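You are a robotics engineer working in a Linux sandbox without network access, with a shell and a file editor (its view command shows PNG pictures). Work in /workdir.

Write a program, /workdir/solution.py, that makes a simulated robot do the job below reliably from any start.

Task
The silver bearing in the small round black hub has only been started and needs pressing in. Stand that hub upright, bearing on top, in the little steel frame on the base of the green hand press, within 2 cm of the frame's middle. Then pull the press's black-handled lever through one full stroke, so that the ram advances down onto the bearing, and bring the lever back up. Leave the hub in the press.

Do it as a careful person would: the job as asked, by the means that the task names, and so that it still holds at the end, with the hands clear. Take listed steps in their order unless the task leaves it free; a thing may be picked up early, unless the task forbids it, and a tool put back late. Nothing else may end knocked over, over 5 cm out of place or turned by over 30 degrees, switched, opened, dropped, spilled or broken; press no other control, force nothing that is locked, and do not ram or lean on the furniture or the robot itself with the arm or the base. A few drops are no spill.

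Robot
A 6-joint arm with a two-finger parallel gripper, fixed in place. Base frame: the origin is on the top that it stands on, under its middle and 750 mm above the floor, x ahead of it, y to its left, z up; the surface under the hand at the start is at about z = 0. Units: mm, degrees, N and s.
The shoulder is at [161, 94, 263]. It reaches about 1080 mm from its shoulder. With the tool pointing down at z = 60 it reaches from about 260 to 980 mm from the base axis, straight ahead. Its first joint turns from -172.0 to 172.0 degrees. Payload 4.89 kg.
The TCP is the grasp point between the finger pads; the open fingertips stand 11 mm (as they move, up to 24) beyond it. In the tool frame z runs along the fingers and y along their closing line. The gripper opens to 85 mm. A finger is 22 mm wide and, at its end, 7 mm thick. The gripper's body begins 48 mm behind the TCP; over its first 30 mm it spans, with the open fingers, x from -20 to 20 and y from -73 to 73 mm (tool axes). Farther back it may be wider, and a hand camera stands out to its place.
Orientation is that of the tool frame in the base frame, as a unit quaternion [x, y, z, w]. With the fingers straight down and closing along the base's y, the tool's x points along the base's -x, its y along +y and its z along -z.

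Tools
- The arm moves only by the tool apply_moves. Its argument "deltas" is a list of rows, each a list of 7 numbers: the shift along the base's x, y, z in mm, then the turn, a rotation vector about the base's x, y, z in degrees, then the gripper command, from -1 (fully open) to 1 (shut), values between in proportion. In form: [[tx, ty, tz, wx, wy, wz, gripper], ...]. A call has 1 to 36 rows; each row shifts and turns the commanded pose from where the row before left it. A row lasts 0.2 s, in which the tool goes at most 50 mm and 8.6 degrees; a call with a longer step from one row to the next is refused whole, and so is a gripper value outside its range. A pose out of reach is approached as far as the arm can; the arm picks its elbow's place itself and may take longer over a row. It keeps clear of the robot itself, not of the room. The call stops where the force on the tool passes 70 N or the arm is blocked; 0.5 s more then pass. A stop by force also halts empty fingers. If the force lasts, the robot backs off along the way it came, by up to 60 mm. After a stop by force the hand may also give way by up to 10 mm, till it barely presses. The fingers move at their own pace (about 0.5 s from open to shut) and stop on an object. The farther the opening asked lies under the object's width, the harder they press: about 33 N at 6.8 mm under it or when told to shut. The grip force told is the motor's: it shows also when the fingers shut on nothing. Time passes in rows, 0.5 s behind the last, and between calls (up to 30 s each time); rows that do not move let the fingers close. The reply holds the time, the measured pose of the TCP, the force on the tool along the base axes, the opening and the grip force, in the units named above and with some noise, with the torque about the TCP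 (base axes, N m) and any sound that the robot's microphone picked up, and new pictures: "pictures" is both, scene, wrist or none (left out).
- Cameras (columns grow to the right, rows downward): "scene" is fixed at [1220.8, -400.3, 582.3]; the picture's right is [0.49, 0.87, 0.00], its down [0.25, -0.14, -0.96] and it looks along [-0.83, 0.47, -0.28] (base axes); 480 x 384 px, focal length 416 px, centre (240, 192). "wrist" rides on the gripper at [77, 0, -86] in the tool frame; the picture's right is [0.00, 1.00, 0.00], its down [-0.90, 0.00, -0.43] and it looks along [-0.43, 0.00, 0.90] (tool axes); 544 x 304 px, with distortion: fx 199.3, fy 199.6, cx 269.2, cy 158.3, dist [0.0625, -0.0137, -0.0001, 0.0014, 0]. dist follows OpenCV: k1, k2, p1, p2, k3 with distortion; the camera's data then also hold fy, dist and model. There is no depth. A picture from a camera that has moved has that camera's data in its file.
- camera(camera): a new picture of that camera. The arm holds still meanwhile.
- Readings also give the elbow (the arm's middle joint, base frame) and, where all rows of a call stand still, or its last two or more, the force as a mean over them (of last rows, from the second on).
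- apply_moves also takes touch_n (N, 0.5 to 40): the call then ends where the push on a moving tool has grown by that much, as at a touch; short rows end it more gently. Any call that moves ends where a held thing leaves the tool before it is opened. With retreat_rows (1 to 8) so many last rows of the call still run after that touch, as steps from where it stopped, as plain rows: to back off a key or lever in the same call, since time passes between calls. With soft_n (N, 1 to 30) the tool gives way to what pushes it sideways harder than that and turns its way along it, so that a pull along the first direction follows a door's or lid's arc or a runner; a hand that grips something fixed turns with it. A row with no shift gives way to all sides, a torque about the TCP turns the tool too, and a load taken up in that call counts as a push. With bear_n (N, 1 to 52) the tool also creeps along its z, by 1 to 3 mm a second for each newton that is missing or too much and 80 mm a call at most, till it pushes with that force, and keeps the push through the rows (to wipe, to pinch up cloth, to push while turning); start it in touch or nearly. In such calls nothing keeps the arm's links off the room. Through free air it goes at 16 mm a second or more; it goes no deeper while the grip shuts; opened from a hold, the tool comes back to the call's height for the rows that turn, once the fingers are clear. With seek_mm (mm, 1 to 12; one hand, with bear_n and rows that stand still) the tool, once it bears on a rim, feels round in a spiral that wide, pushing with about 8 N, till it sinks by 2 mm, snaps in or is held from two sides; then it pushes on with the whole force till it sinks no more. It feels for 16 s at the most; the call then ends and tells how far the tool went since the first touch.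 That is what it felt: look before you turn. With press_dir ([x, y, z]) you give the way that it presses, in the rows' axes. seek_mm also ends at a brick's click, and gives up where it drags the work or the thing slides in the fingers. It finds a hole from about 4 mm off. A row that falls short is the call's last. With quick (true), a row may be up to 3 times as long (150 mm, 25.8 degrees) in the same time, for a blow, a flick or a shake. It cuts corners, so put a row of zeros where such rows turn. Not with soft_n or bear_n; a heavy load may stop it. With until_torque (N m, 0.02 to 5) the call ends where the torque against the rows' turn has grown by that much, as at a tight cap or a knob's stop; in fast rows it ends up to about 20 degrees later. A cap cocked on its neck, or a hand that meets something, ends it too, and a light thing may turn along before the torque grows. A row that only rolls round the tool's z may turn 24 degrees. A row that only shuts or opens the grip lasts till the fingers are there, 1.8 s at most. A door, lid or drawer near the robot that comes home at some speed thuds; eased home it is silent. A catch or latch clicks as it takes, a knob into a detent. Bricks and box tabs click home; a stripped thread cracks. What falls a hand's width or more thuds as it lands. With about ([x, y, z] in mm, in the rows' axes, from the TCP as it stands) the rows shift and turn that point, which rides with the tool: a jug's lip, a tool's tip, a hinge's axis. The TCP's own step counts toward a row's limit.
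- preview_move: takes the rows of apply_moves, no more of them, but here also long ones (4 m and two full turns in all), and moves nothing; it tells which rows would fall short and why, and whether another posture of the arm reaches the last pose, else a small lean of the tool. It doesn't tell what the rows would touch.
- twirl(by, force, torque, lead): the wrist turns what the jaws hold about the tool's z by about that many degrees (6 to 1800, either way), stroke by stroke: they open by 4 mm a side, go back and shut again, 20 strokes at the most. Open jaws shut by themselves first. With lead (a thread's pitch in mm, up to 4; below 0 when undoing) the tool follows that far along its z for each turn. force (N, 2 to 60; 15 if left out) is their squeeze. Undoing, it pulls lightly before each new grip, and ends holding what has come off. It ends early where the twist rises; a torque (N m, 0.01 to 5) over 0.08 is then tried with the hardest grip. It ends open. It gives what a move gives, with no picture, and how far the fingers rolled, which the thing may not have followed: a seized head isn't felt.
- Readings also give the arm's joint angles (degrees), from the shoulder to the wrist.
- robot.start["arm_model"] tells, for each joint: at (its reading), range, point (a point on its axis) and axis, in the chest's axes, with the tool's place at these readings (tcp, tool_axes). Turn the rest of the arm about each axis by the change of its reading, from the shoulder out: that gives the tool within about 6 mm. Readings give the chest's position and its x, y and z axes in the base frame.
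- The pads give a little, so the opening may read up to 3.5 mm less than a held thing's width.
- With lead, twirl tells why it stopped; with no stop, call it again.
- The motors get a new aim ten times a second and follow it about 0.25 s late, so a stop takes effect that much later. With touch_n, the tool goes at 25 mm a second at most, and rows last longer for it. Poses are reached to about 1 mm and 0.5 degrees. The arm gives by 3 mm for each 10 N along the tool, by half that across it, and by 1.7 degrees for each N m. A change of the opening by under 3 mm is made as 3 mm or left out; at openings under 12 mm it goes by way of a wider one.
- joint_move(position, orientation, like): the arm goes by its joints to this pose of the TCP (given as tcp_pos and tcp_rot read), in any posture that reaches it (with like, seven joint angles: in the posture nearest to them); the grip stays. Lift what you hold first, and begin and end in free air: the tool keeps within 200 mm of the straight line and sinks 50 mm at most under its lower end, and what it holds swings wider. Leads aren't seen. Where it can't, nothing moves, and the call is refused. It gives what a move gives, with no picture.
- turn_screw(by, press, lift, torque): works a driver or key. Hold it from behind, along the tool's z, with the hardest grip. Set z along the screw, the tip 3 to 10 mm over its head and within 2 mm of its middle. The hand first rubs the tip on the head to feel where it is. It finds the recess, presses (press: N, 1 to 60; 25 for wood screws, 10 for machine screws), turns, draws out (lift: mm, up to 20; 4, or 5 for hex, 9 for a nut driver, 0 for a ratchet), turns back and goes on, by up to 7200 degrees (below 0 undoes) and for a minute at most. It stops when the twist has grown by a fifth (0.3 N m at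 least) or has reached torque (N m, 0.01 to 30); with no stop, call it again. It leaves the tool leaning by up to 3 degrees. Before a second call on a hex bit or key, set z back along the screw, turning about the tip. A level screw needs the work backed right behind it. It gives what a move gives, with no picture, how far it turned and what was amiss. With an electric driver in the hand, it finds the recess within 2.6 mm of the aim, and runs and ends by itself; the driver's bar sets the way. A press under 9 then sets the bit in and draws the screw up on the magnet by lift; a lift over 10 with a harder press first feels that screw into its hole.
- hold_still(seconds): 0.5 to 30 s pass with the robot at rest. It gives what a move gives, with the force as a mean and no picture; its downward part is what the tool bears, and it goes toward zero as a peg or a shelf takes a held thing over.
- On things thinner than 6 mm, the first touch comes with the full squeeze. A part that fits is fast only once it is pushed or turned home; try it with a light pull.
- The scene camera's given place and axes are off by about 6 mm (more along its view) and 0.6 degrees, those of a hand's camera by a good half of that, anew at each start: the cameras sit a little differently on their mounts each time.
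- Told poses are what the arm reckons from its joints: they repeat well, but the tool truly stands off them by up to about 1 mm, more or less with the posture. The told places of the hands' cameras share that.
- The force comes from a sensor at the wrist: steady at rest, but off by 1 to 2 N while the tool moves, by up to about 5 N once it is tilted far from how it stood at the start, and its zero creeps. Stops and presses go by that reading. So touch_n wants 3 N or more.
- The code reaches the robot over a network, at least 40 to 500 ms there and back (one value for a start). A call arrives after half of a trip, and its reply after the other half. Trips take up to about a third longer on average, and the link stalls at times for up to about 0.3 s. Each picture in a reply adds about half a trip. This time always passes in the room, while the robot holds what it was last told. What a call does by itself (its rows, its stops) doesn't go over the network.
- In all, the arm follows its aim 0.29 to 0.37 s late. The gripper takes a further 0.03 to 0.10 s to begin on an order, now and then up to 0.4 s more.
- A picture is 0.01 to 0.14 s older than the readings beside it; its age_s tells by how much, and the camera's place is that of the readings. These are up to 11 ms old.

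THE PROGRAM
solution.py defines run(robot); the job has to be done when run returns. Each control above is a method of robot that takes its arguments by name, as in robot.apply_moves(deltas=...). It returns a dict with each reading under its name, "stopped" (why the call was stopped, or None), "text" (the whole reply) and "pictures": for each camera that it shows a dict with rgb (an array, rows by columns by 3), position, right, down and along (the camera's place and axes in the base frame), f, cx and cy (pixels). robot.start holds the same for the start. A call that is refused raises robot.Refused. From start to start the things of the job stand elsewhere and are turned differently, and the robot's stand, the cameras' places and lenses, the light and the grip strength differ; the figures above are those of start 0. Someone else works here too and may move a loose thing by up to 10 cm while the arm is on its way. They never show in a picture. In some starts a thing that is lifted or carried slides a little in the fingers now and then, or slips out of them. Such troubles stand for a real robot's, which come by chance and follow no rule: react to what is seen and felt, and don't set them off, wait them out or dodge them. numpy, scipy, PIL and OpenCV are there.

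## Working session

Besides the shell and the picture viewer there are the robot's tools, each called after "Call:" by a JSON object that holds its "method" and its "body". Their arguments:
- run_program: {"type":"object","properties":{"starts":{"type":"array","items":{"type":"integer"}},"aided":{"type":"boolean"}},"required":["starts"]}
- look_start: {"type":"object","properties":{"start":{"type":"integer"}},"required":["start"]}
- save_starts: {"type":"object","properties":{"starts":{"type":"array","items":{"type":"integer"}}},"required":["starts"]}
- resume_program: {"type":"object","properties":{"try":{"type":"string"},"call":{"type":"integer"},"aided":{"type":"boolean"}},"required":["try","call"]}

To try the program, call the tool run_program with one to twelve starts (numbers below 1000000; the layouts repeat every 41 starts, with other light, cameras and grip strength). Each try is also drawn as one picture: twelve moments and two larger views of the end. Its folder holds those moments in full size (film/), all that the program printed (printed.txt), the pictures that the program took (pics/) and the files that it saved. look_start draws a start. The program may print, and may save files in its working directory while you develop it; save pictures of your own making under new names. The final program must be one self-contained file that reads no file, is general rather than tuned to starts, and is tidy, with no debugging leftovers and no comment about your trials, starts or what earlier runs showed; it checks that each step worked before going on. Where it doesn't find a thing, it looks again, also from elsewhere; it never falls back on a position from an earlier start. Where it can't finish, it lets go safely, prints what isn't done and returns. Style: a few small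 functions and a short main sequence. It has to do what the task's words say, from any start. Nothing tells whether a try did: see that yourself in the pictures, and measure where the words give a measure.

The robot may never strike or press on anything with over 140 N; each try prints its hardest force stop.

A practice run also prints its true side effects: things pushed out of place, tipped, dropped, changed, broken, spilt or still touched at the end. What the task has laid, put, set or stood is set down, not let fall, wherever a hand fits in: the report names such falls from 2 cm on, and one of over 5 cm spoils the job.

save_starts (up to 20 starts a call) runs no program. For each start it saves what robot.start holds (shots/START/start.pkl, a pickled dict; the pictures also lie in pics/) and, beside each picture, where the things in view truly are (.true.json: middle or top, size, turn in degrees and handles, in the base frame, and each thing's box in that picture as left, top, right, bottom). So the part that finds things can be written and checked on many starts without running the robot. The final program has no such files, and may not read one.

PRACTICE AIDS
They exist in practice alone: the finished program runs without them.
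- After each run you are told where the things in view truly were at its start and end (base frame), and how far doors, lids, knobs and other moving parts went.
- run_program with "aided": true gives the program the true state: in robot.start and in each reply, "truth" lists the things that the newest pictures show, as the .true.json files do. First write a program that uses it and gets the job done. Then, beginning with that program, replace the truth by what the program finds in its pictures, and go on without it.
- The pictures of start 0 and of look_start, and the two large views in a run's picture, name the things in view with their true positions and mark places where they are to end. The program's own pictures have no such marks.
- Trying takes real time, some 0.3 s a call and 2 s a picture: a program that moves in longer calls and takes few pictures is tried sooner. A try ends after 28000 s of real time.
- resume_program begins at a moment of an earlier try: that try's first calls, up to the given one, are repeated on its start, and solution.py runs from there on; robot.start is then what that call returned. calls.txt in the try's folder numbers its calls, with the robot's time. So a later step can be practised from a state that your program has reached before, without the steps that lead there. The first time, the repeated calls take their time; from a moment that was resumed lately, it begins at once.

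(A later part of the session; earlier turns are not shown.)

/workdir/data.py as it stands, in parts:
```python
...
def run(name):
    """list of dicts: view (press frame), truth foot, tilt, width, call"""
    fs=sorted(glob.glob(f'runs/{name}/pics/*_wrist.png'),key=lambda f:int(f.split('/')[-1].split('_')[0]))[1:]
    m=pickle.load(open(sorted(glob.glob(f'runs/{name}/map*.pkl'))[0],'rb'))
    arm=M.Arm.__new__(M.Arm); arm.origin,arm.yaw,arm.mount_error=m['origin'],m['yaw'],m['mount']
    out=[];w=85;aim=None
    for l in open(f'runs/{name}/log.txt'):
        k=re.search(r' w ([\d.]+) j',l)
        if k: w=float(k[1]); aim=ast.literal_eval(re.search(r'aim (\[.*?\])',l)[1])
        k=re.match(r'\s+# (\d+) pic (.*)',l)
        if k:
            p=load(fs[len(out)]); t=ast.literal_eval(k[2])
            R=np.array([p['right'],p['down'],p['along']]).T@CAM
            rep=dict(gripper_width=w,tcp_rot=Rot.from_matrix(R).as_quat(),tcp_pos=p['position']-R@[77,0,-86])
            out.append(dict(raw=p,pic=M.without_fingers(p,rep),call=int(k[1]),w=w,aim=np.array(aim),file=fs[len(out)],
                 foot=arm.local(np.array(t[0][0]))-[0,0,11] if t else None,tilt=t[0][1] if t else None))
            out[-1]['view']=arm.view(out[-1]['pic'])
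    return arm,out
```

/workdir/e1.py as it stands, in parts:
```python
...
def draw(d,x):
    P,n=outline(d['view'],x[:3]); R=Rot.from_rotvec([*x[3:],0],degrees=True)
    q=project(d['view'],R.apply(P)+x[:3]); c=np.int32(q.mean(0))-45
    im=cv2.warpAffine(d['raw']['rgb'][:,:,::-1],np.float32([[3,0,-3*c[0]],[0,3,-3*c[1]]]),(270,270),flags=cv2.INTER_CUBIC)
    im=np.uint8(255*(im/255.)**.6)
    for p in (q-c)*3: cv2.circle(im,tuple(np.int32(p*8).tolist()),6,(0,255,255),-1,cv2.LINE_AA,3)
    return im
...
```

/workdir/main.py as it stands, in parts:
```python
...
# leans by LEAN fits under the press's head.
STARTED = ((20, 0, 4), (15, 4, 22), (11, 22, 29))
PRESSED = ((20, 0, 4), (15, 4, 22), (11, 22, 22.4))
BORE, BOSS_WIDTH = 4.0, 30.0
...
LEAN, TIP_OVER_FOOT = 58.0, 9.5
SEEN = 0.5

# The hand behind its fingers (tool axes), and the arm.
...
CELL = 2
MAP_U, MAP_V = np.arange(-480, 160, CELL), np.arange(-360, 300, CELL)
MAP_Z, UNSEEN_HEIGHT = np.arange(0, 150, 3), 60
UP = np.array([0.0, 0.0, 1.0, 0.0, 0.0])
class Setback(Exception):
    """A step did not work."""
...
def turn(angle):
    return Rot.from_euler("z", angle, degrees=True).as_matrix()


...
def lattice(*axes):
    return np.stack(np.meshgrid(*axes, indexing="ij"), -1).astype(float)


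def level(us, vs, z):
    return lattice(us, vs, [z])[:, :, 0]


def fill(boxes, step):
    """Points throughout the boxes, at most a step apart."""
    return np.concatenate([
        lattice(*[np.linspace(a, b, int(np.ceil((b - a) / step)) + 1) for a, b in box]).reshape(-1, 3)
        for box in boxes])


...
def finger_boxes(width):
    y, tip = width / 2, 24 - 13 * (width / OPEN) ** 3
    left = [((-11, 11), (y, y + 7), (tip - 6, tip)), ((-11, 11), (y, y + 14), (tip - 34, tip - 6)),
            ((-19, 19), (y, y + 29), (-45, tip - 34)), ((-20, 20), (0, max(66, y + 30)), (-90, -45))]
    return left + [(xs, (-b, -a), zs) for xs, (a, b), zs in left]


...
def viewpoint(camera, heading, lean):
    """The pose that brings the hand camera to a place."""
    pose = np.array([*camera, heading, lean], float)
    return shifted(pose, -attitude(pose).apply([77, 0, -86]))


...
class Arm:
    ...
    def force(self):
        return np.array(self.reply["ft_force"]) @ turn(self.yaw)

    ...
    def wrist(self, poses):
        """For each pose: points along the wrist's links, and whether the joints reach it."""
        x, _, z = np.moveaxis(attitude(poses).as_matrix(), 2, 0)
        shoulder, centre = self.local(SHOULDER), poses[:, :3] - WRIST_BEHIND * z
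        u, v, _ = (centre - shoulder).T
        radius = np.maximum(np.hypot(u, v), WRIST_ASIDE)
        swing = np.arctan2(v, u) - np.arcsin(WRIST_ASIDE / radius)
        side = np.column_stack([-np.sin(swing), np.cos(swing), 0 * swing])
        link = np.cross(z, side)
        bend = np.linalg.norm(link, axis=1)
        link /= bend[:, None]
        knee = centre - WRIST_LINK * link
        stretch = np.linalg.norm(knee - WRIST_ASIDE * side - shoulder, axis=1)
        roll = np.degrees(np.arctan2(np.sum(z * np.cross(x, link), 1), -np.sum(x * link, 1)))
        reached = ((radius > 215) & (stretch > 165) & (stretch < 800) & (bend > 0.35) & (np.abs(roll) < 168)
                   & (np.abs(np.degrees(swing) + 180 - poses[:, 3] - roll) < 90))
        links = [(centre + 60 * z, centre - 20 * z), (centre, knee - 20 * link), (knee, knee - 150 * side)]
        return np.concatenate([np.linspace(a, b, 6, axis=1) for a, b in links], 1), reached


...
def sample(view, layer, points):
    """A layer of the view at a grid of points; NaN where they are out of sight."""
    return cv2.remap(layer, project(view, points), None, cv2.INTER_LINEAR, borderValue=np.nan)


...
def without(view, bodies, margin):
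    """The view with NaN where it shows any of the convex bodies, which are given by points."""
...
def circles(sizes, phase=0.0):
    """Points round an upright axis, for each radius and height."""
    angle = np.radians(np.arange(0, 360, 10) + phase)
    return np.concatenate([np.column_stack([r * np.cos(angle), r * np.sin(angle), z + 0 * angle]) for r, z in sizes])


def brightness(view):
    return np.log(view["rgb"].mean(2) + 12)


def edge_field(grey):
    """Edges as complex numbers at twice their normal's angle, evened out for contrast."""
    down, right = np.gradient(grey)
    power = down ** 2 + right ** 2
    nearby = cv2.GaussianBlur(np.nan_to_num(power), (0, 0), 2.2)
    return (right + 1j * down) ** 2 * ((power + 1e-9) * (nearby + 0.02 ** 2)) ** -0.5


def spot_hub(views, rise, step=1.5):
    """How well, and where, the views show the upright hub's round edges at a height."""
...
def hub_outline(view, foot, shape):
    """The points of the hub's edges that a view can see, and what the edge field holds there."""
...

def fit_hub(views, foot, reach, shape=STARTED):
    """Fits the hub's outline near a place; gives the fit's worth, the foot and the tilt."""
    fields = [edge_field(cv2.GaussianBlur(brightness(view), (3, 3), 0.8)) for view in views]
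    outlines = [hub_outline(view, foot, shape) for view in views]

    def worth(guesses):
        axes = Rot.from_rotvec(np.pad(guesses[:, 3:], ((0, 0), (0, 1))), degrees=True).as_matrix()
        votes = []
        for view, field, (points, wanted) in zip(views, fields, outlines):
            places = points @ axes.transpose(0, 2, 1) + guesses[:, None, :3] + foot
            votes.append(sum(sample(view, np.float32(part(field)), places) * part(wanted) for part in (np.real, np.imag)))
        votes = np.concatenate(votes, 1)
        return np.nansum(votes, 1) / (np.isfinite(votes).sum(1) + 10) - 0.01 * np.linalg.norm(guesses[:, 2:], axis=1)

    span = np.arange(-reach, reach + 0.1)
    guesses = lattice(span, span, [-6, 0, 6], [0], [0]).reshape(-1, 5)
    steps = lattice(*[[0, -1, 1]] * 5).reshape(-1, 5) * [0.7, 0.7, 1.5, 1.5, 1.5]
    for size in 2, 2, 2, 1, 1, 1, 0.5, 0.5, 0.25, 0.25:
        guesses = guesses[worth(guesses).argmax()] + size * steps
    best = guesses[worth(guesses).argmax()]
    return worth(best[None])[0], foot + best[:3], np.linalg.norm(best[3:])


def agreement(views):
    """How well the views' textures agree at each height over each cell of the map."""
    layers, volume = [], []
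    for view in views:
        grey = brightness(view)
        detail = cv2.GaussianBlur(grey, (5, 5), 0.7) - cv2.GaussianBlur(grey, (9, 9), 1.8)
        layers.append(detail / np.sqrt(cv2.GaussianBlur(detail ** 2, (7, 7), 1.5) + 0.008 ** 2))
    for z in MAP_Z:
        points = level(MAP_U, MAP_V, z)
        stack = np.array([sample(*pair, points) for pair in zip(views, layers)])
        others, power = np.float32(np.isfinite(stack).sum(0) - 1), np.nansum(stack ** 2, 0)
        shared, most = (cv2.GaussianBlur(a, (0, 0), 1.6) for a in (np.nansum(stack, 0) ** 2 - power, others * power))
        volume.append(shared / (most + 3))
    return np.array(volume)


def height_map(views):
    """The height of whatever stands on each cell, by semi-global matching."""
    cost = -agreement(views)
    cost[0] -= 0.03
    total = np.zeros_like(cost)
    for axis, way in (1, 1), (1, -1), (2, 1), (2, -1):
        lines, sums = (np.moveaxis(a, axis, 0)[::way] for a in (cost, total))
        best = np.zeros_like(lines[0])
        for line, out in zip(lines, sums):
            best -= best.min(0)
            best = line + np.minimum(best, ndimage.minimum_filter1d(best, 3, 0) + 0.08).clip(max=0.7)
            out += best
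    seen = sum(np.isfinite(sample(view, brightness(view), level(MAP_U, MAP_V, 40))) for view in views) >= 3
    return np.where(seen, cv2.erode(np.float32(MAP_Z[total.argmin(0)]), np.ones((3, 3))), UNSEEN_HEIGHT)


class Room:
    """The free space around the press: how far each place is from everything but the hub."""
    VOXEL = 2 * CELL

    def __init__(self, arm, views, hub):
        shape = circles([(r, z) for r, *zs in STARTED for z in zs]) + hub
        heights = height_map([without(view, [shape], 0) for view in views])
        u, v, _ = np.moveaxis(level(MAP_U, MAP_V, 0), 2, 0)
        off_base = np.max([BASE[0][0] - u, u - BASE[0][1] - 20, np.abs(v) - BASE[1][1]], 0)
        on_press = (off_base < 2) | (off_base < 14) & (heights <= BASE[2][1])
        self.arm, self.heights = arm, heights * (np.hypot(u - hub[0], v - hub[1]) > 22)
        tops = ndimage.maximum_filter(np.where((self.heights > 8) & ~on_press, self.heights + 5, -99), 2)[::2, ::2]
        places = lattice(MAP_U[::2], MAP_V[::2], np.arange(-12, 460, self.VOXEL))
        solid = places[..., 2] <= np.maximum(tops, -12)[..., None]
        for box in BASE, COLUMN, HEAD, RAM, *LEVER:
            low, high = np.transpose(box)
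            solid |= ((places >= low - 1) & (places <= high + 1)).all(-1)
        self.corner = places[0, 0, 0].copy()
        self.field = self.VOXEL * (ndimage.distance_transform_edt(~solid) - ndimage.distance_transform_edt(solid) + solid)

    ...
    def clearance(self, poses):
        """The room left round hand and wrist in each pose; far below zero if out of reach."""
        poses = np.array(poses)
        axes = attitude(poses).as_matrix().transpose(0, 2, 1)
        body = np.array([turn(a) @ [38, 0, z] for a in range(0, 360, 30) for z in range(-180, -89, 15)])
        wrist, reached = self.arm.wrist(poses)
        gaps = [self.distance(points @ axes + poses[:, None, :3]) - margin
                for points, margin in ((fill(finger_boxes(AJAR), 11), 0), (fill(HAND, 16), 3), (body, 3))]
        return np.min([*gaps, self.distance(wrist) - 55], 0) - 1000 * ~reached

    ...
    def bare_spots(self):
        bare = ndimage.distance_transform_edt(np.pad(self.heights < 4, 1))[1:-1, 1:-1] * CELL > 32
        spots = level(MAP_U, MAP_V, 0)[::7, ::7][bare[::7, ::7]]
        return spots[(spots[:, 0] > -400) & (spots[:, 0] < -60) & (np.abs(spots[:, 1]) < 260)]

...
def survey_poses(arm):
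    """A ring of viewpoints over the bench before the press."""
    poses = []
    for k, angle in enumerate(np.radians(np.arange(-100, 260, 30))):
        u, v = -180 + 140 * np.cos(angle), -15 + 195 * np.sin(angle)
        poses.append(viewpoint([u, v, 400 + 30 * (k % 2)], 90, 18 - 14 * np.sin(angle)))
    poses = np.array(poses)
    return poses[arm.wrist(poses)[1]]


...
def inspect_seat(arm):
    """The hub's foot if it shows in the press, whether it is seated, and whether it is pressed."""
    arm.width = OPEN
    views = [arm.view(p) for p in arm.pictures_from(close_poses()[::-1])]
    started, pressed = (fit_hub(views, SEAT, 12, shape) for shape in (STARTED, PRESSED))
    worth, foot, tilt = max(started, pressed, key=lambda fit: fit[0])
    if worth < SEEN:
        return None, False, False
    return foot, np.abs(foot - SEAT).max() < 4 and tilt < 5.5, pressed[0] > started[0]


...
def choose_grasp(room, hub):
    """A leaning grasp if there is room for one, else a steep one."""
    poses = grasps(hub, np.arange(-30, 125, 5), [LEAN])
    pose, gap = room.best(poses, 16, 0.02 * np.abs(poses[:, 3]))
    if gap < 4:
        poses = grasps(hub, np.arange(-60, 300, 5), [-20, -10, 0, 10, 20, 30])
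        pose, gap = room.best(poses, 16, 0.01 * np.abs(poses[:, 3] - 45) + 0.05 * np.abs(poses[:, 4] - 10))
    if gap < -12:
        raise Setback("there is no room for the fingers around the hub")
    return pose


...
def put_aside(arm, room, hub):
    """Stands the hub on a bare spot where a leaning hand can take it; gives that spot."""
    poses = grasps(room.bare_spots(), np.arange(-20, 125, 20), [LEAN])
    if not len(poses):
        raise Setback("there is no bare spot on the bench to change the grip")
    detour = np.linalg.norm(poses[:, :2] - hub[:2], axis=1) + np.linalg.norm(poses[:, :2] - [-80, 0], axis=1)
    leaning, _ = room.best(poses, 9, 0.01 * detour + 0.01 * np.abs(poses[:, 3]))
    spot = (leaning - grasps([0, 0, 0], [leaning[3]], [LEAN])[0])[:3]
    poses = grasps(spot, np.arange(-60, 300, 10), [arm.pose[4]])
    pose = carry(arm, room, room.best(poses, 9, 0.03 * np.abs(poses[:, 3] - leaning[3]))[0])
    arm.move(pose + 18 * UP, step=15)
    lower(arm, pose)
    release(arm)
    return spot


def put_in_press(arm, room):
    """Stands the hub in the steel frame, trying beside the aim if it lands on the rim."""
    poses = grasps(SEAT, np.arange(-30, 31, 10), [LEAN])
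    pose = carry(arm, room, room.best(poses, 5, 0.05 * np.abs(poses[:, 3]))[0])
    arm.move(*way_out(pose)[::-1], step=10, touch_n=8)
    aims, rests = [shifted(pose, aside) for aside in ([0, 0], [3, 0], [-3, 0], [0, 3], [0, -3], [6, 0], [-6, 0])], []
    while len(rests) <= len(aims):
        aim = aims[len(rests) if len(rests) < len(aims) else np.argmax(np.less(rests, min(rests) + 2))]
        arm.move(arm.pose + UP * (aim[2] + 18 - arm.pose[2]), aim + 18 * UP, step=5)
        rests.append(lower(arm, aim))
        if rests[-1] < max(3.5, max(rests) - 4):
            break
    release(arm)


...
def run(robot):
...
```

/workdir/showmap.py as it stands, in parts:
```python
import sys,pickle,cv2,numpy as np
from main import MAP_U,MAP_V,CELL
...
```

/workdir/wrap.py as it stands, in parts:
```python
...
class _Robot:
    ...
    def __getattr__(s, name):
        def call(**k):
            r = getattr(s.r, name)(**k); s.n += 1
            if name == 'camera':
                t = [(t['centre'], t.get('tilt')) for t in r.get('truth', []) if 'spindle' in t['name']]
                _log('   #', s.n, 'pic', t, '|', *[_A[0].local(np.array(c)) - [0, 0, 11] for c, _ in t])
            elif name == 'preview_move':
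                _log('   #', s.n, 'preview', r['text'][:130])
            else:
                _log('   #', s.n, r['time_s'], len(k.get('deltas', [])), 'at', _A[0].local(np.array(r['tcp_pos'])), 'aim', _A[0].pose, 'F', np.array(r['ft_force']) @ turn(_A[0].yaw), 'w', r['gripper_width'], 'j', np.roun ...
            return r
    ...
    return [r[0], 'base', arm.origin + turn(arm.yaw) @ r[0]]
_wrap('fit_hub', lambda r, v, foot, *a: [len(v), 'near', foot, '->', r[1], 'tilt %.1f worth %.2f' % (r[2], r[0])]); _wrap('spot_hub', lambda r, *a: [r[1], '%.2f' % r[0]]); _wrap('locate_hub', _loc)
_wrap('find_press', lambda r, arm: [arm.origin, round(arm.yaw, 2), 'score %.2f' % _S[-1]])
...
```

```bash
cd /workdir
sed -i "s/{k: v for k, v in r.items() if k not in s.start and k != 'stopped'} or ''/{k: v for k, v in r.items() if k not in s.start and k not in ('stopped', 'mean force') and 'joints allow' not in k} or ''/" wrap.py
cat > lg.sh <<'E'
# compact log view
sed -n '/^align/,$p' runs/$1/log.txt | sed "s/\"joints allow[^]]*\],\? \?//; s/'mean force[^]]*\],\? \?//; s/{}//" | grep -v 'w 8[45]\.[0-9] j\|in reach\|^pick None\|^back_off\|^choose_grasp \[\|^locate_hub \[\|^carry \[\|^put_in_press N\|^stroke N\|^spot_hub.* 0\.[0-3]' | awk '/ pic /{p=$0;next} /^fit_hub|^spot_hub/{if(p){sub(/ pic \[\(\[[^]]*\],/," T tilt",p);$0=$0 p};p=""} {print}' | sed 's/ (\([0-9.]*\)s)//; s/\.0\([],]\)/\1/g; s/, /,/g; s/np\.//g' | awk -v m=$2 '{ if (m!="all" && $0 ~ /^   #.* j \[[^]]*\] *$/) next; if (m!="all" && $0 ~ /stopped in row/) next; if($0 ~ /preview/){n++;next} if(n){print "   (" n " previews short)";n=0} print}' | cut -c1-${3:-170}
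E
for s in 1 0; do echo == $s; bash lg.sh 010_start$s; done; grep -n -B3 -A8 "lost their" runs/010_start12/log.txt | sed "s/\"joints allow[^]]*\],\? \?//" | cut -c1-330 | head -16;  python3 showmap.py tmp/m.png $(ls runs/010_start12/map*.pkl | head -1) runs/010_start1/map*.pkl $(ls runs/010_start0/map*.pkl|head -1)
```

```text
== 1
align [499.1,-369.1,0] -0.28 [-0.4,-0.8,-1.5,0.1,-0.2,0.1]
best [-174.1,-28.8,31,-5,58] gap -3.2 31
best [-162,-30.4,34.1,15,10] gap -1.3 432
fit_hub 1 near [-160.5,-30,0] -> [-161.3,-30.2,0.4] tilt 0.5 worth 1.05   # 37 T tilt 0)] | [-160.9,-30.7,0]
best [-104.4,-135.5,31,80,58] gap 9.0 824
best [-103.2,-123,34.1,40,10] gap 9.8 36
fit_hub 1 near [-101.7,-122.1,49.9] -> [-103.6,-123.2,47.2] tilt 3.2 worth 0.99   # 45 T tilt 0)] | [-101.5,-122.4,49]
lower 0.6392917263829787
put_aside [-102,-122,0]
best [-104.4,-135.5,31,80,58] gap 9.0 31
fit_hub 1 near [-102,-122,0] -> [-99.6,-119,1.1] tilt 2.4 worth 1.03   # 53 T tilt 0)] | [-99.5,-121.4,0]
best [-13.5,2.4,56,-10,58] gap 0.3 7
fit_hub 1 near [-68.8,12.3,53.2] -> [-69.1,12.4,52.8] tilt 3.4 worth 1.03   # 60 T tilt 0)] | [-70.1,11.7,53]
lower 0.08332786491560285
fit_hub 2 near [0,0,25] -> [-1.6,0.2,25] tilt 0.5 worth 0.79   # 69 T tilt 0)] | [-1.1,-0.9,25]
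fit_hub 2 near [0,0,25] -> [-2.2,0.5,30.2] tilt 2.3 worth 0.76
inspect_seat (array([-1.65 , 0.175,25.   ]),True_,False_)
fit_hub 2 near [0,0,25] -> [0.3,2.1,19.4] tilt 6.5 worth 0.75   # 100 T tilt 0)] | [-1.1,-0.9,25]
fit_hub 2 near [0,0,25] -> [-1.1,1,25.4] tilt 2.5 worth 0.89
inspect_seat (array([-1.125, 1.   ,25.375]),True_,True_)
== 0
align [616,90.9,0] 44.21 [-1.7,-2.6,-1.3,-0.1,0.2,0.2]
spot_hub [-189,208.5,14] 0.42
best [-201.1,22.2,31,-5,58] gap -4.4 31
best [-189.1,21,34.1,0,10] gap -0.5 432
fit_hub 1 near [-187.5,21,0] -> [-187,9.8,0] tilt 0.0 worth 0.33   # 37 T tilt 0)] | [-149.4,-33.1,-0]
pick SETBACK the hub is not where it was
spot_hub [-189,208.5,14] 0.43   # 65 T tilt 0)] | [-142.2,-42.9,-0]
best [-156,-45.9,31,10,58] gap -0.5 31
best [-142.5,-43.5,32.5,10,0] gap -0.5 432
fit_hub 1 near [-142.5,-43.5,0] -> [-144.6,-44.5,0] tilt 3.0 worth 1.11   # 70 T tilt 0)] | [-142.2,-42.9,-0]
best [-381.7,-24,31,0,58] gap 18.4 656
best [-368,-24,32.5,0,0] gap 13.5 36
fit_hub 1 near [-367.9,-23.9,50.1] -> [-366.6,-24.9,49.7] tilt 1.2 worth 0.91   # 78 T tilt 0)] | [-365.9,-23.3,50]
lower 0.29999999999999005
put_aside [-368,-24,0]
best [-381.7,-24,31,0,58] gap 18.4 31
fit_hub 1 near [-368,-24,0] -> [-367.7,-24.6,1.9] tilt 0.5 worth 1.09   # 86 T tilt 0)] | [-367.3,-23.4,-0]
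best [-13.5,2.4,56,-10,58] gap 0.3 7
fit_hub 1 near [-68.5,12,53.1] -> [-67.5,11,52.7] tilt 2.0 worth 1.03   # 93 T tilt 0)] | [-68,11.9,53]
lower 0.9833278649155943
fit_hub 2 near [0,0,25] -> [-0.8,-0.8,24.6] tilt 0.0 worth 0.85   # 102 T tilt 0)] | [-0.6,0.8,25]
fit_hub 2 near [0,0,25] -> [-1.7,-1.4,30.2] tilt 3.5 worth 0.78
inspect_seat (array([-0.825,-0.825,24.625]),True_,False_)
fit_hub 2 near [0,0,25] -> [0.6,1.1,18.2] tilt 4.5 worth 0.77   # 132 T tilt 0)] | [-0.6,0.8,25]
fit_hub 2 near [0,0,25] -> [0,-0.3,24.6] tilt 1.7 worth 0.93
inspect_seat (array([ 0.05 ,-0.3  ,24.625]),True_,True_)
304-best [-382.0, -122.0, 32.5, -60.0, 0.0] gap 8.0 36
305-   # 236 preview every row is in reach
306-   # 237 252.4 35 at [-381.6, -122.1, 278.2] aim [-382.0, -122.0, 82.5, -60.0, 0.0] F [-0.2, 0.4, 0.0] w 0.0 j [-99, 3, 0, 112, 115, 90, 141]  {'heard': 'thud', 'stopped in row 28': 'the held thing left the tool; the commanded pose is now the measured one'}
307:carry SETBACK the fingers lost their hold
308:put_aside SETBACK the fingers lost their hold
309-   # 238 254.3 1 at [-381.6, -122.1, 278.0] aim [-381.6, -122.1, 278.2, -60.2, -0.1] F [-0.1, 0.4, 0.4] w 41.6 j [-99, 3, 0, 112, 115, 90, 141]  {}
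310-   # 239 256.1 4 at [-441.4, -122.5, 277.9] aim [-441.6, -122.1, 278.2, -60.2, -0.1] F [-0.7, 0.8, 0.3] w 41.6 j [-106, 3, 0, 113, 115, 90, 134]  {}
311-back_off None (0.0s)
312-   # 240 preview every row is in reach
313-   # 241 261.8 21 at [-203.4, -226.3, 286.4] aim [-204.3, -227.2, 286.3, 90.0, 31.8] F [-1.7, -1.4, -1.8] w 41.6 j [-82, 40, 0, 56, 65, 86, 7]  {}
314-   # 242 263.9 2 at [-204.9, -226.8, 285.8] aim [-204.3, -227.2, 286.3, 90.0, 31.8] F [-1.9, -1.1, -1.2] w 85.0 j [-82, 40, 0, 56, 65, 86, 7]  {}
315-   # 243 pic [([120.0, -494.0, 11.0], 0)] | [-379.9, -124.2, 0.0]
316-   # 244 266.0 3 at [-131.8, -219.1, 316.3] aim [-132.1, -219.6, 316.6, 90.0, 31.2] F [-1.3, -1.4, -1.5] w 85.0 j [-77, 43, 0, 48, 60, 83, 12]  {}
```

View /workdir/tmp/m.png

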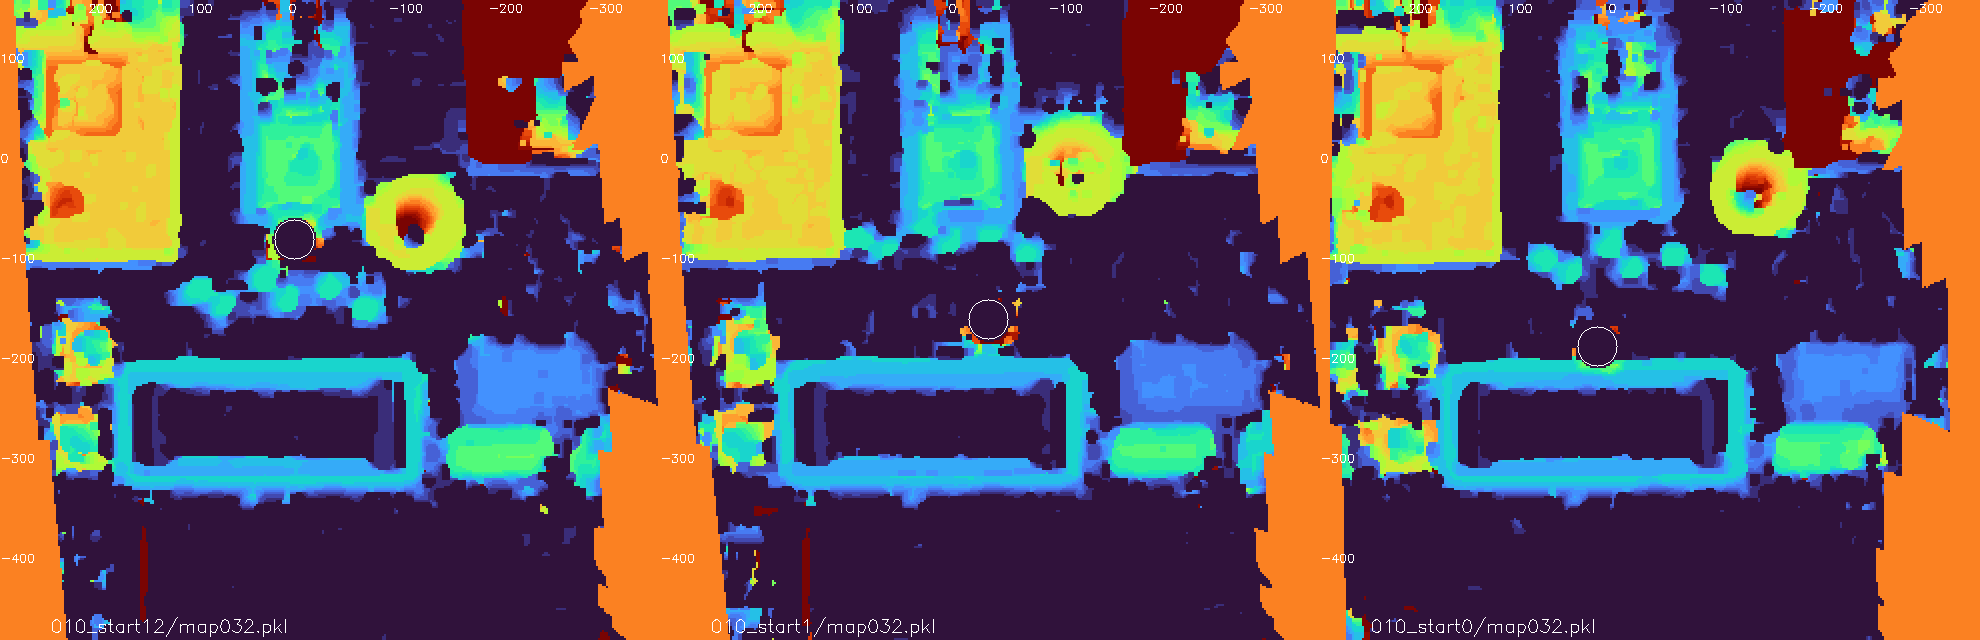

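```bash
cd /workdir && sed -i 's/M.without_fingers(p,rep)/wf(p,rep)/; s/t=ast.literal_eval(k\[2\])/t=ast.literal_eval(k[2].split("|")[0])/' data.py && cat >> data.py <<'E'
def wf(p,rep):
    axes=Rot.from_quat(rep['tcp_rot']);w=rep['gripper_width']
    return M.without(p,[axes.apply(M.fill([b],10))+rep['tcp_pos'] for b in M.finger_boxes(w)],1 if w<35 else 4)
E
cat > e4.py <<'E'
import data,showmap,numpy as np,cv2,sys
from main import *
def trim(views,h):
    P=level(MAP_U,MAP_V,0);P[...,2]=h
    tone=np.nan_to_num(np.nanmean([sample(v,brightness(v),P) for v in views],0))
    fringe=tone<ndimage.maximum_filter(tone,11)-0.5
    return np.where(fringe,ndimage.minimum_filter(h,7),h),tone
rows=[]
for n in ('010_start12','010_start0'):
    arm,D=data.run(n);V=[d['view'] for d in D if 4<d['call']<=32]
    h=height_map(V);g,tone=trim(V,h)
    t=cv2.resize(np.uint8(np.clip((tone-2.5)*85,0,255))[::-1,::-1],None,fx=2,fy=2,interpolation=0)
    rows.append(np.hstack([showmap.draw(h,D[3]['foot']),showmap.draw(g,D[3]['foot']),np.dstack([t]*3)]))
cv2.imwrite('tmp/m.png',np.vstack(rows))
E
python3 -W ignore e4.py
```

```text
(no output)
```

View /workdir/tmp/m.png

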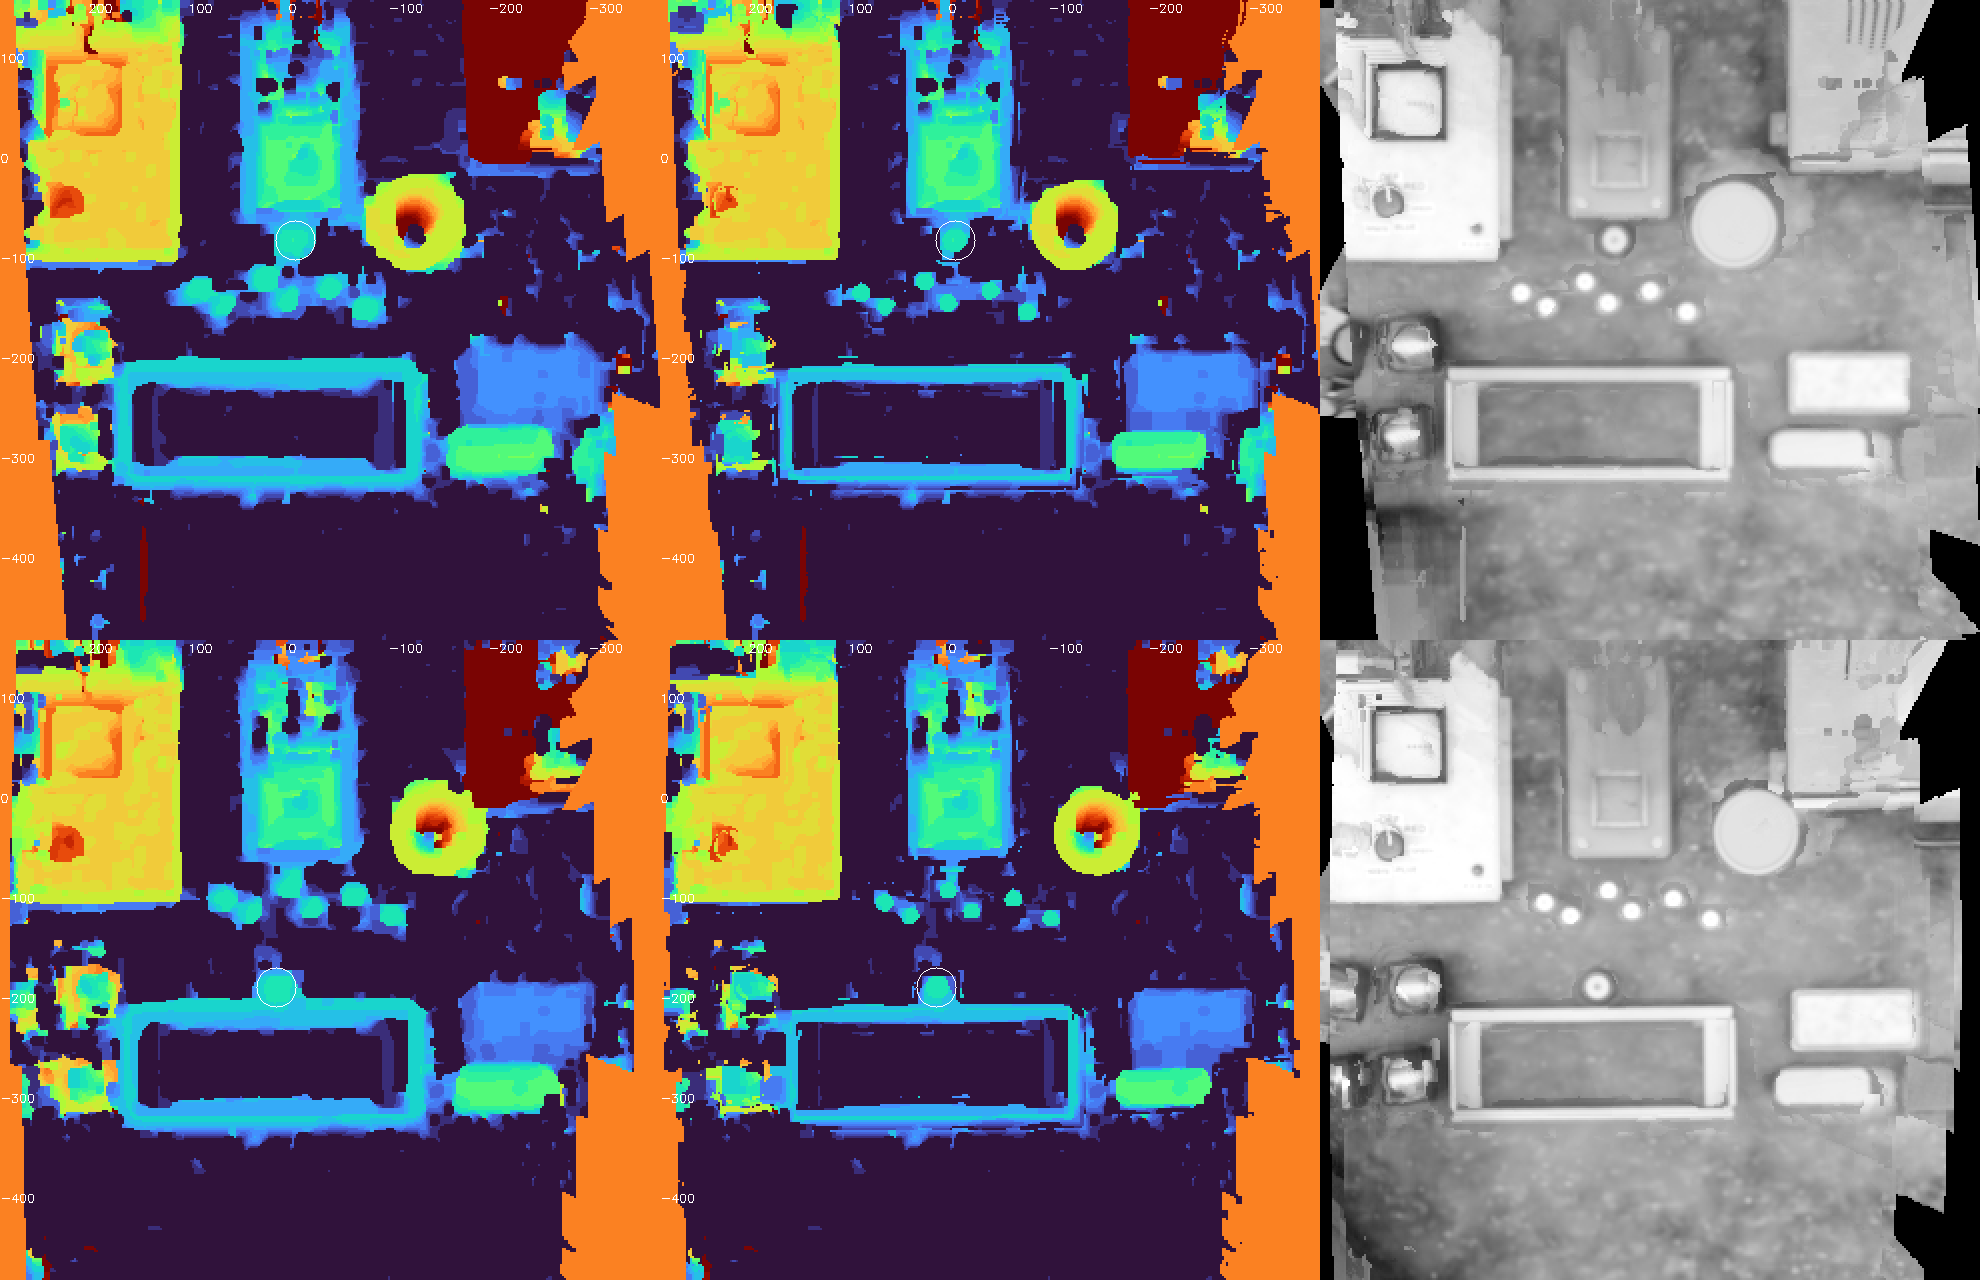

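```bash
cd /workdir && python3 - <<'E'
s=open('main.py').read()
def rep(a,b):
    global s
    assert s.count(a)>=1,a
    s=s.replace(a,b)
def between(a,b,new):
    global s
    i=s.index(a);j=s.index(b,i)
    s=s[:i]+new+s[j:]
between("def fit_hub","def agreement",'''def fit_hub(views, foot, reach, shape=STARTED):
    """Fits the hub's outline near a place; gives the fit's worth, the foot and the axis."""
    fields = [edge_field(cv2.GaussianBlur(brightness(view), (3, 3), 0.8)) for view in views]
    outlines = [hub_outline(view, foot, shape) for view in views]
    top = np.array([0, 0, shape[2][2]])
    sight = np.mean([view["position"] for view in views], 0) - foot - top

    def placed(guesses, points):
        axes = Rot.from_rotvec(np.pad(guesses[:, 3:], ((0, 0), (0, 1))), degrees=True).as_matrix()
        shift = guesses[:, None, :3] @ [[1, 0, 0], [0, 1, 0], sight / sight[2]]
        return (points - top) @ axes.transpose(0, 2, 1) + top + foot + shift

    def worth(guesses):
        votes = np.hstack([sum(sample(view, np.float32(part(field)), placed(guesses, points)) * part(wanted)
                               for part in (np.real, np.imag))
                           for view, field, (points, wanted) in zip(views, fields, outlines)])
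        return np.nansum(votes, 1) / (np.isfinite(votes).sum(1) + 10) - PRIOR * np.linalg.norm(guesses[:, 2:], axis=1)

    span, fine = np.arange(-reach, reach + 0.1), [0, -0.5, 0.5]
    tilts = np.arange(-15, 16, 2.5)
    close = lattice(fine, fine, [0, -1, 1], [0, -1, 1], [0, -1, 1])
    best = np.zeros(5)
    for steps in (lattice(span, span, [0, -5, 5], [0], [0]), close, lattice([0], [0], range(-6, 7, 2), tilts, tilts),
                  close, close, close, close / 2):
        guesses = best + steps.reshape(-1, 5)
        best = guesses[worth(guesses).argmax()]
    bottom, above = placed(best[None], np.array([[0, 0, 0], [0, 0, 1]]))[0]
    return worth(best[None])[0], bottom, above - bottom


''')
rep("SEEN = 0.5\n","SEEN, PRIOR = 0.5, 0.01\n")
rep('''    worth, foot, tilt = max(started''','''    worth, foot, axis = max(started''')
rep("and tilt < 5.5,","and np.hypot(*axis[:2]) < 0.1,")
between("    seen = sum(np.isfinite(sample(view, brightness(view), level(MAP_U, MAP_V, 40)))","class Room",'''    seen = sum(np.isfinite(sample(view, brightness(view), level(MAP_U, MAP_V, 40))) for view in views) >= 3
    return np.where(seen, trimmed(views, ndimage.minimum_filter(MAP_Z[total.argmin(0)], 3)), UNSEEN_HEIGHT)


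def trimmed(views, heights):
    """The heights without the fringe of dark bench that matching adds to bright things."""
    tops = level(MAP_U, MAP_V, 0) + heights[..., None] * UP[:3]
    tones = np.array([sample(view, brightness(view), tops) for view in views])
    tone = np.nansum(tones, 0) / np.maximum(np.isfinite(tones).sum(0), 1)
    fringe = np.maximum(tone, np.median(tone[heights == 0])) < ndimage.maximum_filter(tone, 11) - 0.5
    return ndimage.grey_opening(np.where(fringe, ndimage.minimum_filter(heights, 7), heights), 3)


''')
rep('''        shape = circles([(r, z) for r, *zs in STARTED for z in zs]) + hub
        heights = height_map([without(view, [shape], 0) for view in views])
''','''        heights = height_map(views)
''')
rep('''    """A ring of viewpoints over the bench before the press."""''','''    """A ring of viewpoints over the bench before the press, and a row along its right side."""''')
rep('''    poses = np.array(poses)
    return poses[arm.wrist(poses)[1]]''','''    for k, u in enumerate(range(-290, -40, 60)):
        poses.append(viewpoint([u, -155 - 65 * (k % 2), 400], 0, 28 - 8 * k))
    poses = np.array(poses)
    return poses[arm.wrist(poses)[1]]''')
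rep('''                   & (np.abs(np.degrees(swing) + 180 - poses[:, 3] - roll) < 90))''','''                   & (np.abs(np.degrees(swing) + 180 - poses[:, 3] - roll) < 90)
                   & (np.abs(np.degrees(swing) + self.yaw) < 107))''')
open('main.py','w').write(s)
w=open('wrap.py').read()
w=w.replace("% (r[2], r[0])","% (np.degrees(np.arccos(r[2][2].clip(-1, 1))), r[0])")
open('wrap.py','w').write(w)
E
cat > e5.py <<'E'
import data,main as M,numpy as np,glob,sys
from main import *
S=[]
for name in sorted(glob.glob('runs/008_*')+glob.glob('runs/010_*')):
    arm,D=data.run(name[5:])
    for i,d in enumerate(D):
        if d['foot'] is None: continue
        if d['w']<50 and d['aim'][2]<130 and np.hypot(*(d['foot']-d['aim'][:3])[:2])<25: S.append((('held' if d['w']<35 else 'look')+('L' if d['aim'][4]>50 else 'S'),[d['view']],d,name))
        elif d['aim'][2]<110 and np.hypot(*d['foot'][:2])<10 and i<len(D)-2+2*(name[-8:]=='8_start0'): S.append(('seat%d'%d['tilt'],[d['view'],D[i+1]['view']],d,name))
np.set_printoptions(precision=1,suppress=True)
for fl in (3,4,5):
  for pr in (.01,.02):
    M.PRIOR=pr;shape=((20,0,fl),(15,fl,22),(11,22,29));R={}
    for k,V,d,n in S:
        w,f,ax=fit_hub(V,d['foot']+[1.3,-.6,0],3,shape)
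        T=turn(d['aim'][3]);R.setdefault(k,[]).append([*(f-d['foot'])@T,*np.degrees(ax@T)[:2],100*w])
    print('flange',fl,'prior',pr)
    for k,v in sorted(R.items()): print('  ',k,len(v),np.mean(v,0),np.std(v,0)[:5],'%.0f'%np.min(v,0)[5])
E
python3 -W ignore e5.py
```

```text
flange 3 prior 0.01
   heldL 5 [  1.8  -0.4  -1.1  -2.8   0.3 105.1] [0.9 0.6 1.1 0.2 0.7] 102
   heldS 14 [-2.3 -0.1 -1.2  2.7  0.1 95.4] [1.1 0.6 1.1 1.7 0.9] 86
   lookL 7 [  0.6  -0.6   0.9  -1.    0.3 107.2] [1.  0.9 0.5 0.8 0.2] 103
   lookS 18 [ -1.3  -0.4   0.3   1.9   0.1 101.4] [1.8 0.9 1.1 1.8 0.4] 84
   seat0 4 [-0.2 -0.5 -0.4 -0.1  0.  83.2] [0.8 0.9 0.6 0.2 0. ] 79
   seat11 1 [ 0.9 -2.9 -1.1 -2.   9.  74.8] [0. 0. 0. 0. 0.] 75
flange 3 prior 0.02
   heldL 5 [  1.6  -0.4  -1.1  -2.3   0.3 102.1] [0.9 0.6 0.8 0.5 0.7] 99
   heldS 14 [-1.7 -0.3 -1.   1.9  0.3 92.4] [1.2 0.7 0.9 1.5 0.8] 82
   lookL 7 [  0.5  -0.5   0.1  -0.4   0.  106.5] [0.8 0.9 0.2 0.7 0. ] 102
   lookS 18 [ -0.6  -0.4   0.    0.5  -0.  100.2] [0.7 0.9 0.2 1.  0.1] 84
   seat0 4 [-0.2 -0.5 -0.2  0.   0.  82.9] [0.7 0.9 0.4 0.  0. ] 79
   seat11 1 [ 0.7 -2.3 -0.7 -2.   7.5 65.9] [0. 0. 0. 0. 0.] 66
flange 4 prior 0.01
   heldL 5 [  1.7  -0.5  -1.2  -2.5   0.4 105.5] [0.8 0.7 0.8 0.3 0.8] 103
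   heldS 14 [-2.2 -0.1 -1.1  2.5  0.  95.7] [1.2 0.6 1.2 1.3 0.8] 86
   lookL 7 [  0.6  -0.6   0.7  -0.8   0.2 107.2] [1.  0.9 0.5 0.8 0.3] 103
   lookS 18 [ -1.1  -0.5   0.3   1.6   0.2 102.2] [1.4 0.9 0.9 1.5 0.5] 85
   seat0 4 [-0.1 -0.4 -0.4 -0.2 -0.1 82.3] [0.8 1.  0.6 0.2 0.2] 79
   seat11 1 [ 1.5 -2.9 -1.1 -3.   9.  74.1] [0. 0. 0. 0. 0.] 74
flange 4 prior 0.02
   heldL 5 [  1.5  -0.4  -1.1  -2.1   0.2 102.6] [0.8 0.7 0.8 0.4 0.4] 100
   heldS 14 [-1.9 -0.  -1.   2.  -0.1 93. ] [1.1 0.6 1.  1.4 0.7] 83
   lookL 7 [  0.4  -0.5   0.1  -0.3   0.  106.9] [0.8 0.9 0.2 0.7 0. ] 102
   lookS 18 [ -0.6  -0.5   0.    0.4   0.1 100.9] [0.7 0.9 0.2 0.8 0.2] 85
   seat0 4 [-0.2 -0.4 -0.2  0.   0.  82. ] [0.7 1.  0.4 0.  0. ] 78
   seat11 1 [ 1.5 -2.1 -1.2 -2.5  7.5 65.2] [0. 0. 0. 0. 0.] 65
flange 5 prior 0.01
   heldL 5 [  1.5  -0.4  -1.   -2.2   0.2 105.5] [0.7 0.8 0.9 0.4 0.6] 103
   heldS 14 [-2.  -0.1 -1.1  2.   0.  96.8] [1.3 0.8 1.2 1.2 0.8] 87
   lookL 7 [  0.4  -0.5   0.1  -0.3   0.1 107. ] [0.8 0.9 0.4 0.7 0.2] 103
   lookS 18 [ -0.8  -0.5   0.4   1.2   0.1 103. ] [1.1 0.9 0.8 1.1 0.4] 85
   seat0 4 [ 0.2 -0.2 -0.4 -0.5 -0.2 82. ] [0.8 1.  0.4 0.4 0.2] 79
   seat11 1 [ 1.5 -2.9 -1.1 -3.   9.  74.3] [0. 0. 0. 0. 0.] 74
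flange 5 prior 0.02
   heldL 5 [  1.1  -0.4  -0.8  -1.6   0.3 103.2] [0.8 0.8 0.8 0.8 0.4] 100
   heldS 14 [-1.6 -0.1 -1.   1.4 -0.  94.4] [1.1 0.7 0.9 0.8 0.6] 84
   lookL 7 [  0.4  -0.5   0.1  -0.2   0.  106.8] [0.7 0.9 0.2 0.5 0. ] 103
   lookS 18 [ -0.7  -0.5  -0.1   0.5   0.2 102.1] [1.  0.9 0.3 0.9 0.2] 85
   seat0 4 [-0.1 -0.3 -0.2 -0.1 -0.1 81.6] [0.7 1.  0.4 0.2 0.2] 79
   seat11 1 [-0.4  1.3 -0.5  0.   0.  65.7] [0. 0. 0. 0. 0.] 66
```

```bash
cd /workdir && sed -i '/^for fl in/,$d' e5.py && cat > e6.py <<'E'
from e5 import *
from multiprocessing import Pool
cv2.setNumThreads(1)
def ev(a):
    p,pr=a
    M.PRIOR=pr;shape=((p[0],0,p[1]),(p[2],p[1],p[3]),(p[4],p[3],p[5]));R={}
    for k,V,d,n in S:
        w,f,ax=fit_hub(V,d['foot']+[1.3,-.6,0],3,shape)
        T=turn(d['aim'][3]);R.setdefault(k,[]).append([*(f-d['foot'])@T,*np.degrees(ax@T)[:2],100*w])
    return R
ps=[(20,6,15,22,11,29),(19.5,5,15,22,11,29),(20,5,14.6,22,11,29),(20,5,15,21,11,29),(20,5,15,22,10.8,29),(20,5,15,22,11,28.4),(19.6,5,14.8,21.6,10.9,28.5),(19.6,6,14.8,21.6,10.9,28.5),(19.3,5,14.8,21.6,10.9,28.5)]
with Pool(4) as P:
    for p,R in zip(ps,P.map(ev,[(p,.012) for p in ps])):
        print(p,*[f'{k} {np.mean(v,0)[[0,2,3,5]]}' for k,v in sorted(R.items()) if k!='seat11'],np.array(R['seat11'][0][3:]))
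E
nproc; python3 -W ignore e6.py
```

```text
2
(20, 6, 15, 22, 11, 29) heldL [  1.1  -1.   -1.5 105.3] heldS [-1.5 -0.9  1.4 97.6] lookL [  0.3   0.   -0.1 106.5] lookS [ -0.6   0.1   0.7 103.2] seat0 [ 0.4 -0.4 -0.9 83.7] [-2.5  8.5 73.3]
(19.5, 5, 15, 22, 11, 29) heldL [  1.1  -0.8  -1.6 105.7] heldS [-1.4 -0.8  1.3 95.7] lookL [  0.2   0.9  -0.2 106.2] lookS [ -0.5   0.5   0.8 101.8] seat0 [ 0.3 -0.4 -0.6 81.1] [-2.5  8.5 72.5]
(20, 5, 14.6, 22, 11, 29) heldL [  0.7  -1.   -0.7 102.9] heldS [-1.6 -0.8  1.7 95.5] lookL [  0.2   0.1  -0.  105.4] lookS [ -0.5   0.5   0.9 102.8] seat0 [-0.1 -0.2 -0.1 83.1] [-3.   9.  73.3]
(20, 5, 15, 21, 11, 29) heldL [  1.4  -1.3  -1.8 105.2] heldS [-2.  -1.2  1.7 96.2] lookL [  0.4   0.1  -0.2 107.8] lookS [ -1.    0.2   1.2 103.2] seat0 [ 0.  -0.2 -0.2 82.2] [-2.5  8.5 72.5]
(20, 5, 15, 22, 10.8, 29) heldL [  1.3   0.1  -2.8 104.9] heldS [-1.9 -0.5  2.5 95.4] lookL [  0.3   1.1  -0.5 104.4] lookS [ -0.7   0.9   1.4 100.3] seat0 [ 0.1 -0.2 -0.4 82. ] [-3.5  8.  72.9]
(20, 5, 15, 22, 11, 28.4) heldL [  1.2  -0.3  -1.7 106. ] heldS [-1.7 -0.5  1.7 96.3] lookL [  0.4   0.4  -0.2 105.9] lookS [ -0.8   0.3   0.8 102.3] seat0 [ 0.3  0.  -0.5 83.8] [-2.5  8.5 73. ]
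(19.6, 5, 14.8, 21.6, 10.9, 28.5) heldL [  0.8   0.4  -1.6 105.5] heldS [-1.   0.3  1.4 96.4] lookL [ -0.2   2.3  -0.1 104.7] lookS [ -0.3   1.3   0.7 101.2] seat0 [ 0.2  0.  -0.4 83.7] [-2.5  8.5 73.9]
(19.6, 6, 14.8, 21.6, 10.9, 28.5) heldL [  0.6   0.4  -1.1 105.7] heldS [-0.7  0.4  0.9 97.7] lookL [ -0.2   1.7   0.3 104.8] lookS [ -0.2   1.3   0.5 101.9] seat0 [ 0.1  0.  -0.2 86.3] [-2.   9.  75.1]
(19.3, 5, 14.8, 21.6, 10.9, 28.5) heldL [  0.5   0.4  -0.9 105.8] heldS [-0.6  0.6  1.  95.6] lookL [ -0.4   2.7   0.2 103.8] lookS [ -0.1   1.7   0.7 100.3] seat0 [ 0.1  0.  -0.2 83. ] [-2.   8.5 73.4]
```

```bash
cd /workdir && python3 - <<'E'
s=open('main.py').read()
def rep(a,b):
    global s
    assert s.count(a)>=1,a
    s=s.replace(a,b)
rep('''STARTED = ((20, 0, 4), (15, 4, 22), (11, 22, 29))
PRESSED = ((20, 0, 4), (15, 4, 22), (11, 22, 22.4))''','''STARTED = ((19.8, 0, 6), (14.8, 6, 22), (11, 22, 28.6))
PRESSED = (*STARTED[:2], (11, 22, 22))''')
rep("SEEN, PRIOR = 0.5, 0.01\n","SEEN, PRIOR = 0.5, 0.013\n")
rep("room.best(poses, 16, 0.01 * np.abs(poses[:, 3] - 45)","room.best(poses, 14, 0.015 * np.abs(poses[:, 3] - 45)")
rep('''    leaning, _ = room.best(poses, 9, 0.01 * detour + 0.01 * np.abs(poses[:, 3]))
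''','''    leaning, gap = room.best(poses, 10, 0.012 * detour + 0.01 * np.abs(poses[:, 3]))
    if gap < 4:
        raise Setback("there is no room on the bench to change the grip")
''')
rep("* CELL > 32","* CELL > 28")
rep("np.pad(self.heights < 4, 1)","np.pad(self.heights < 7, 1)")
rep("np.arange(-20, 125, 20), [LEAN])","np.arange(-15, 125, 15), [LEAN])")
rep("room.best(poses, 5, 0.05 * np.abs(poses[:, 3]))","room.best(poses, 0, 0.1 * np.abs(poses[:, 3]))")
open('main.py','w').write(s)
E
cat main.py wrap.py > solution.py && python3 -c "import solution"
```

```text
(no output)
```

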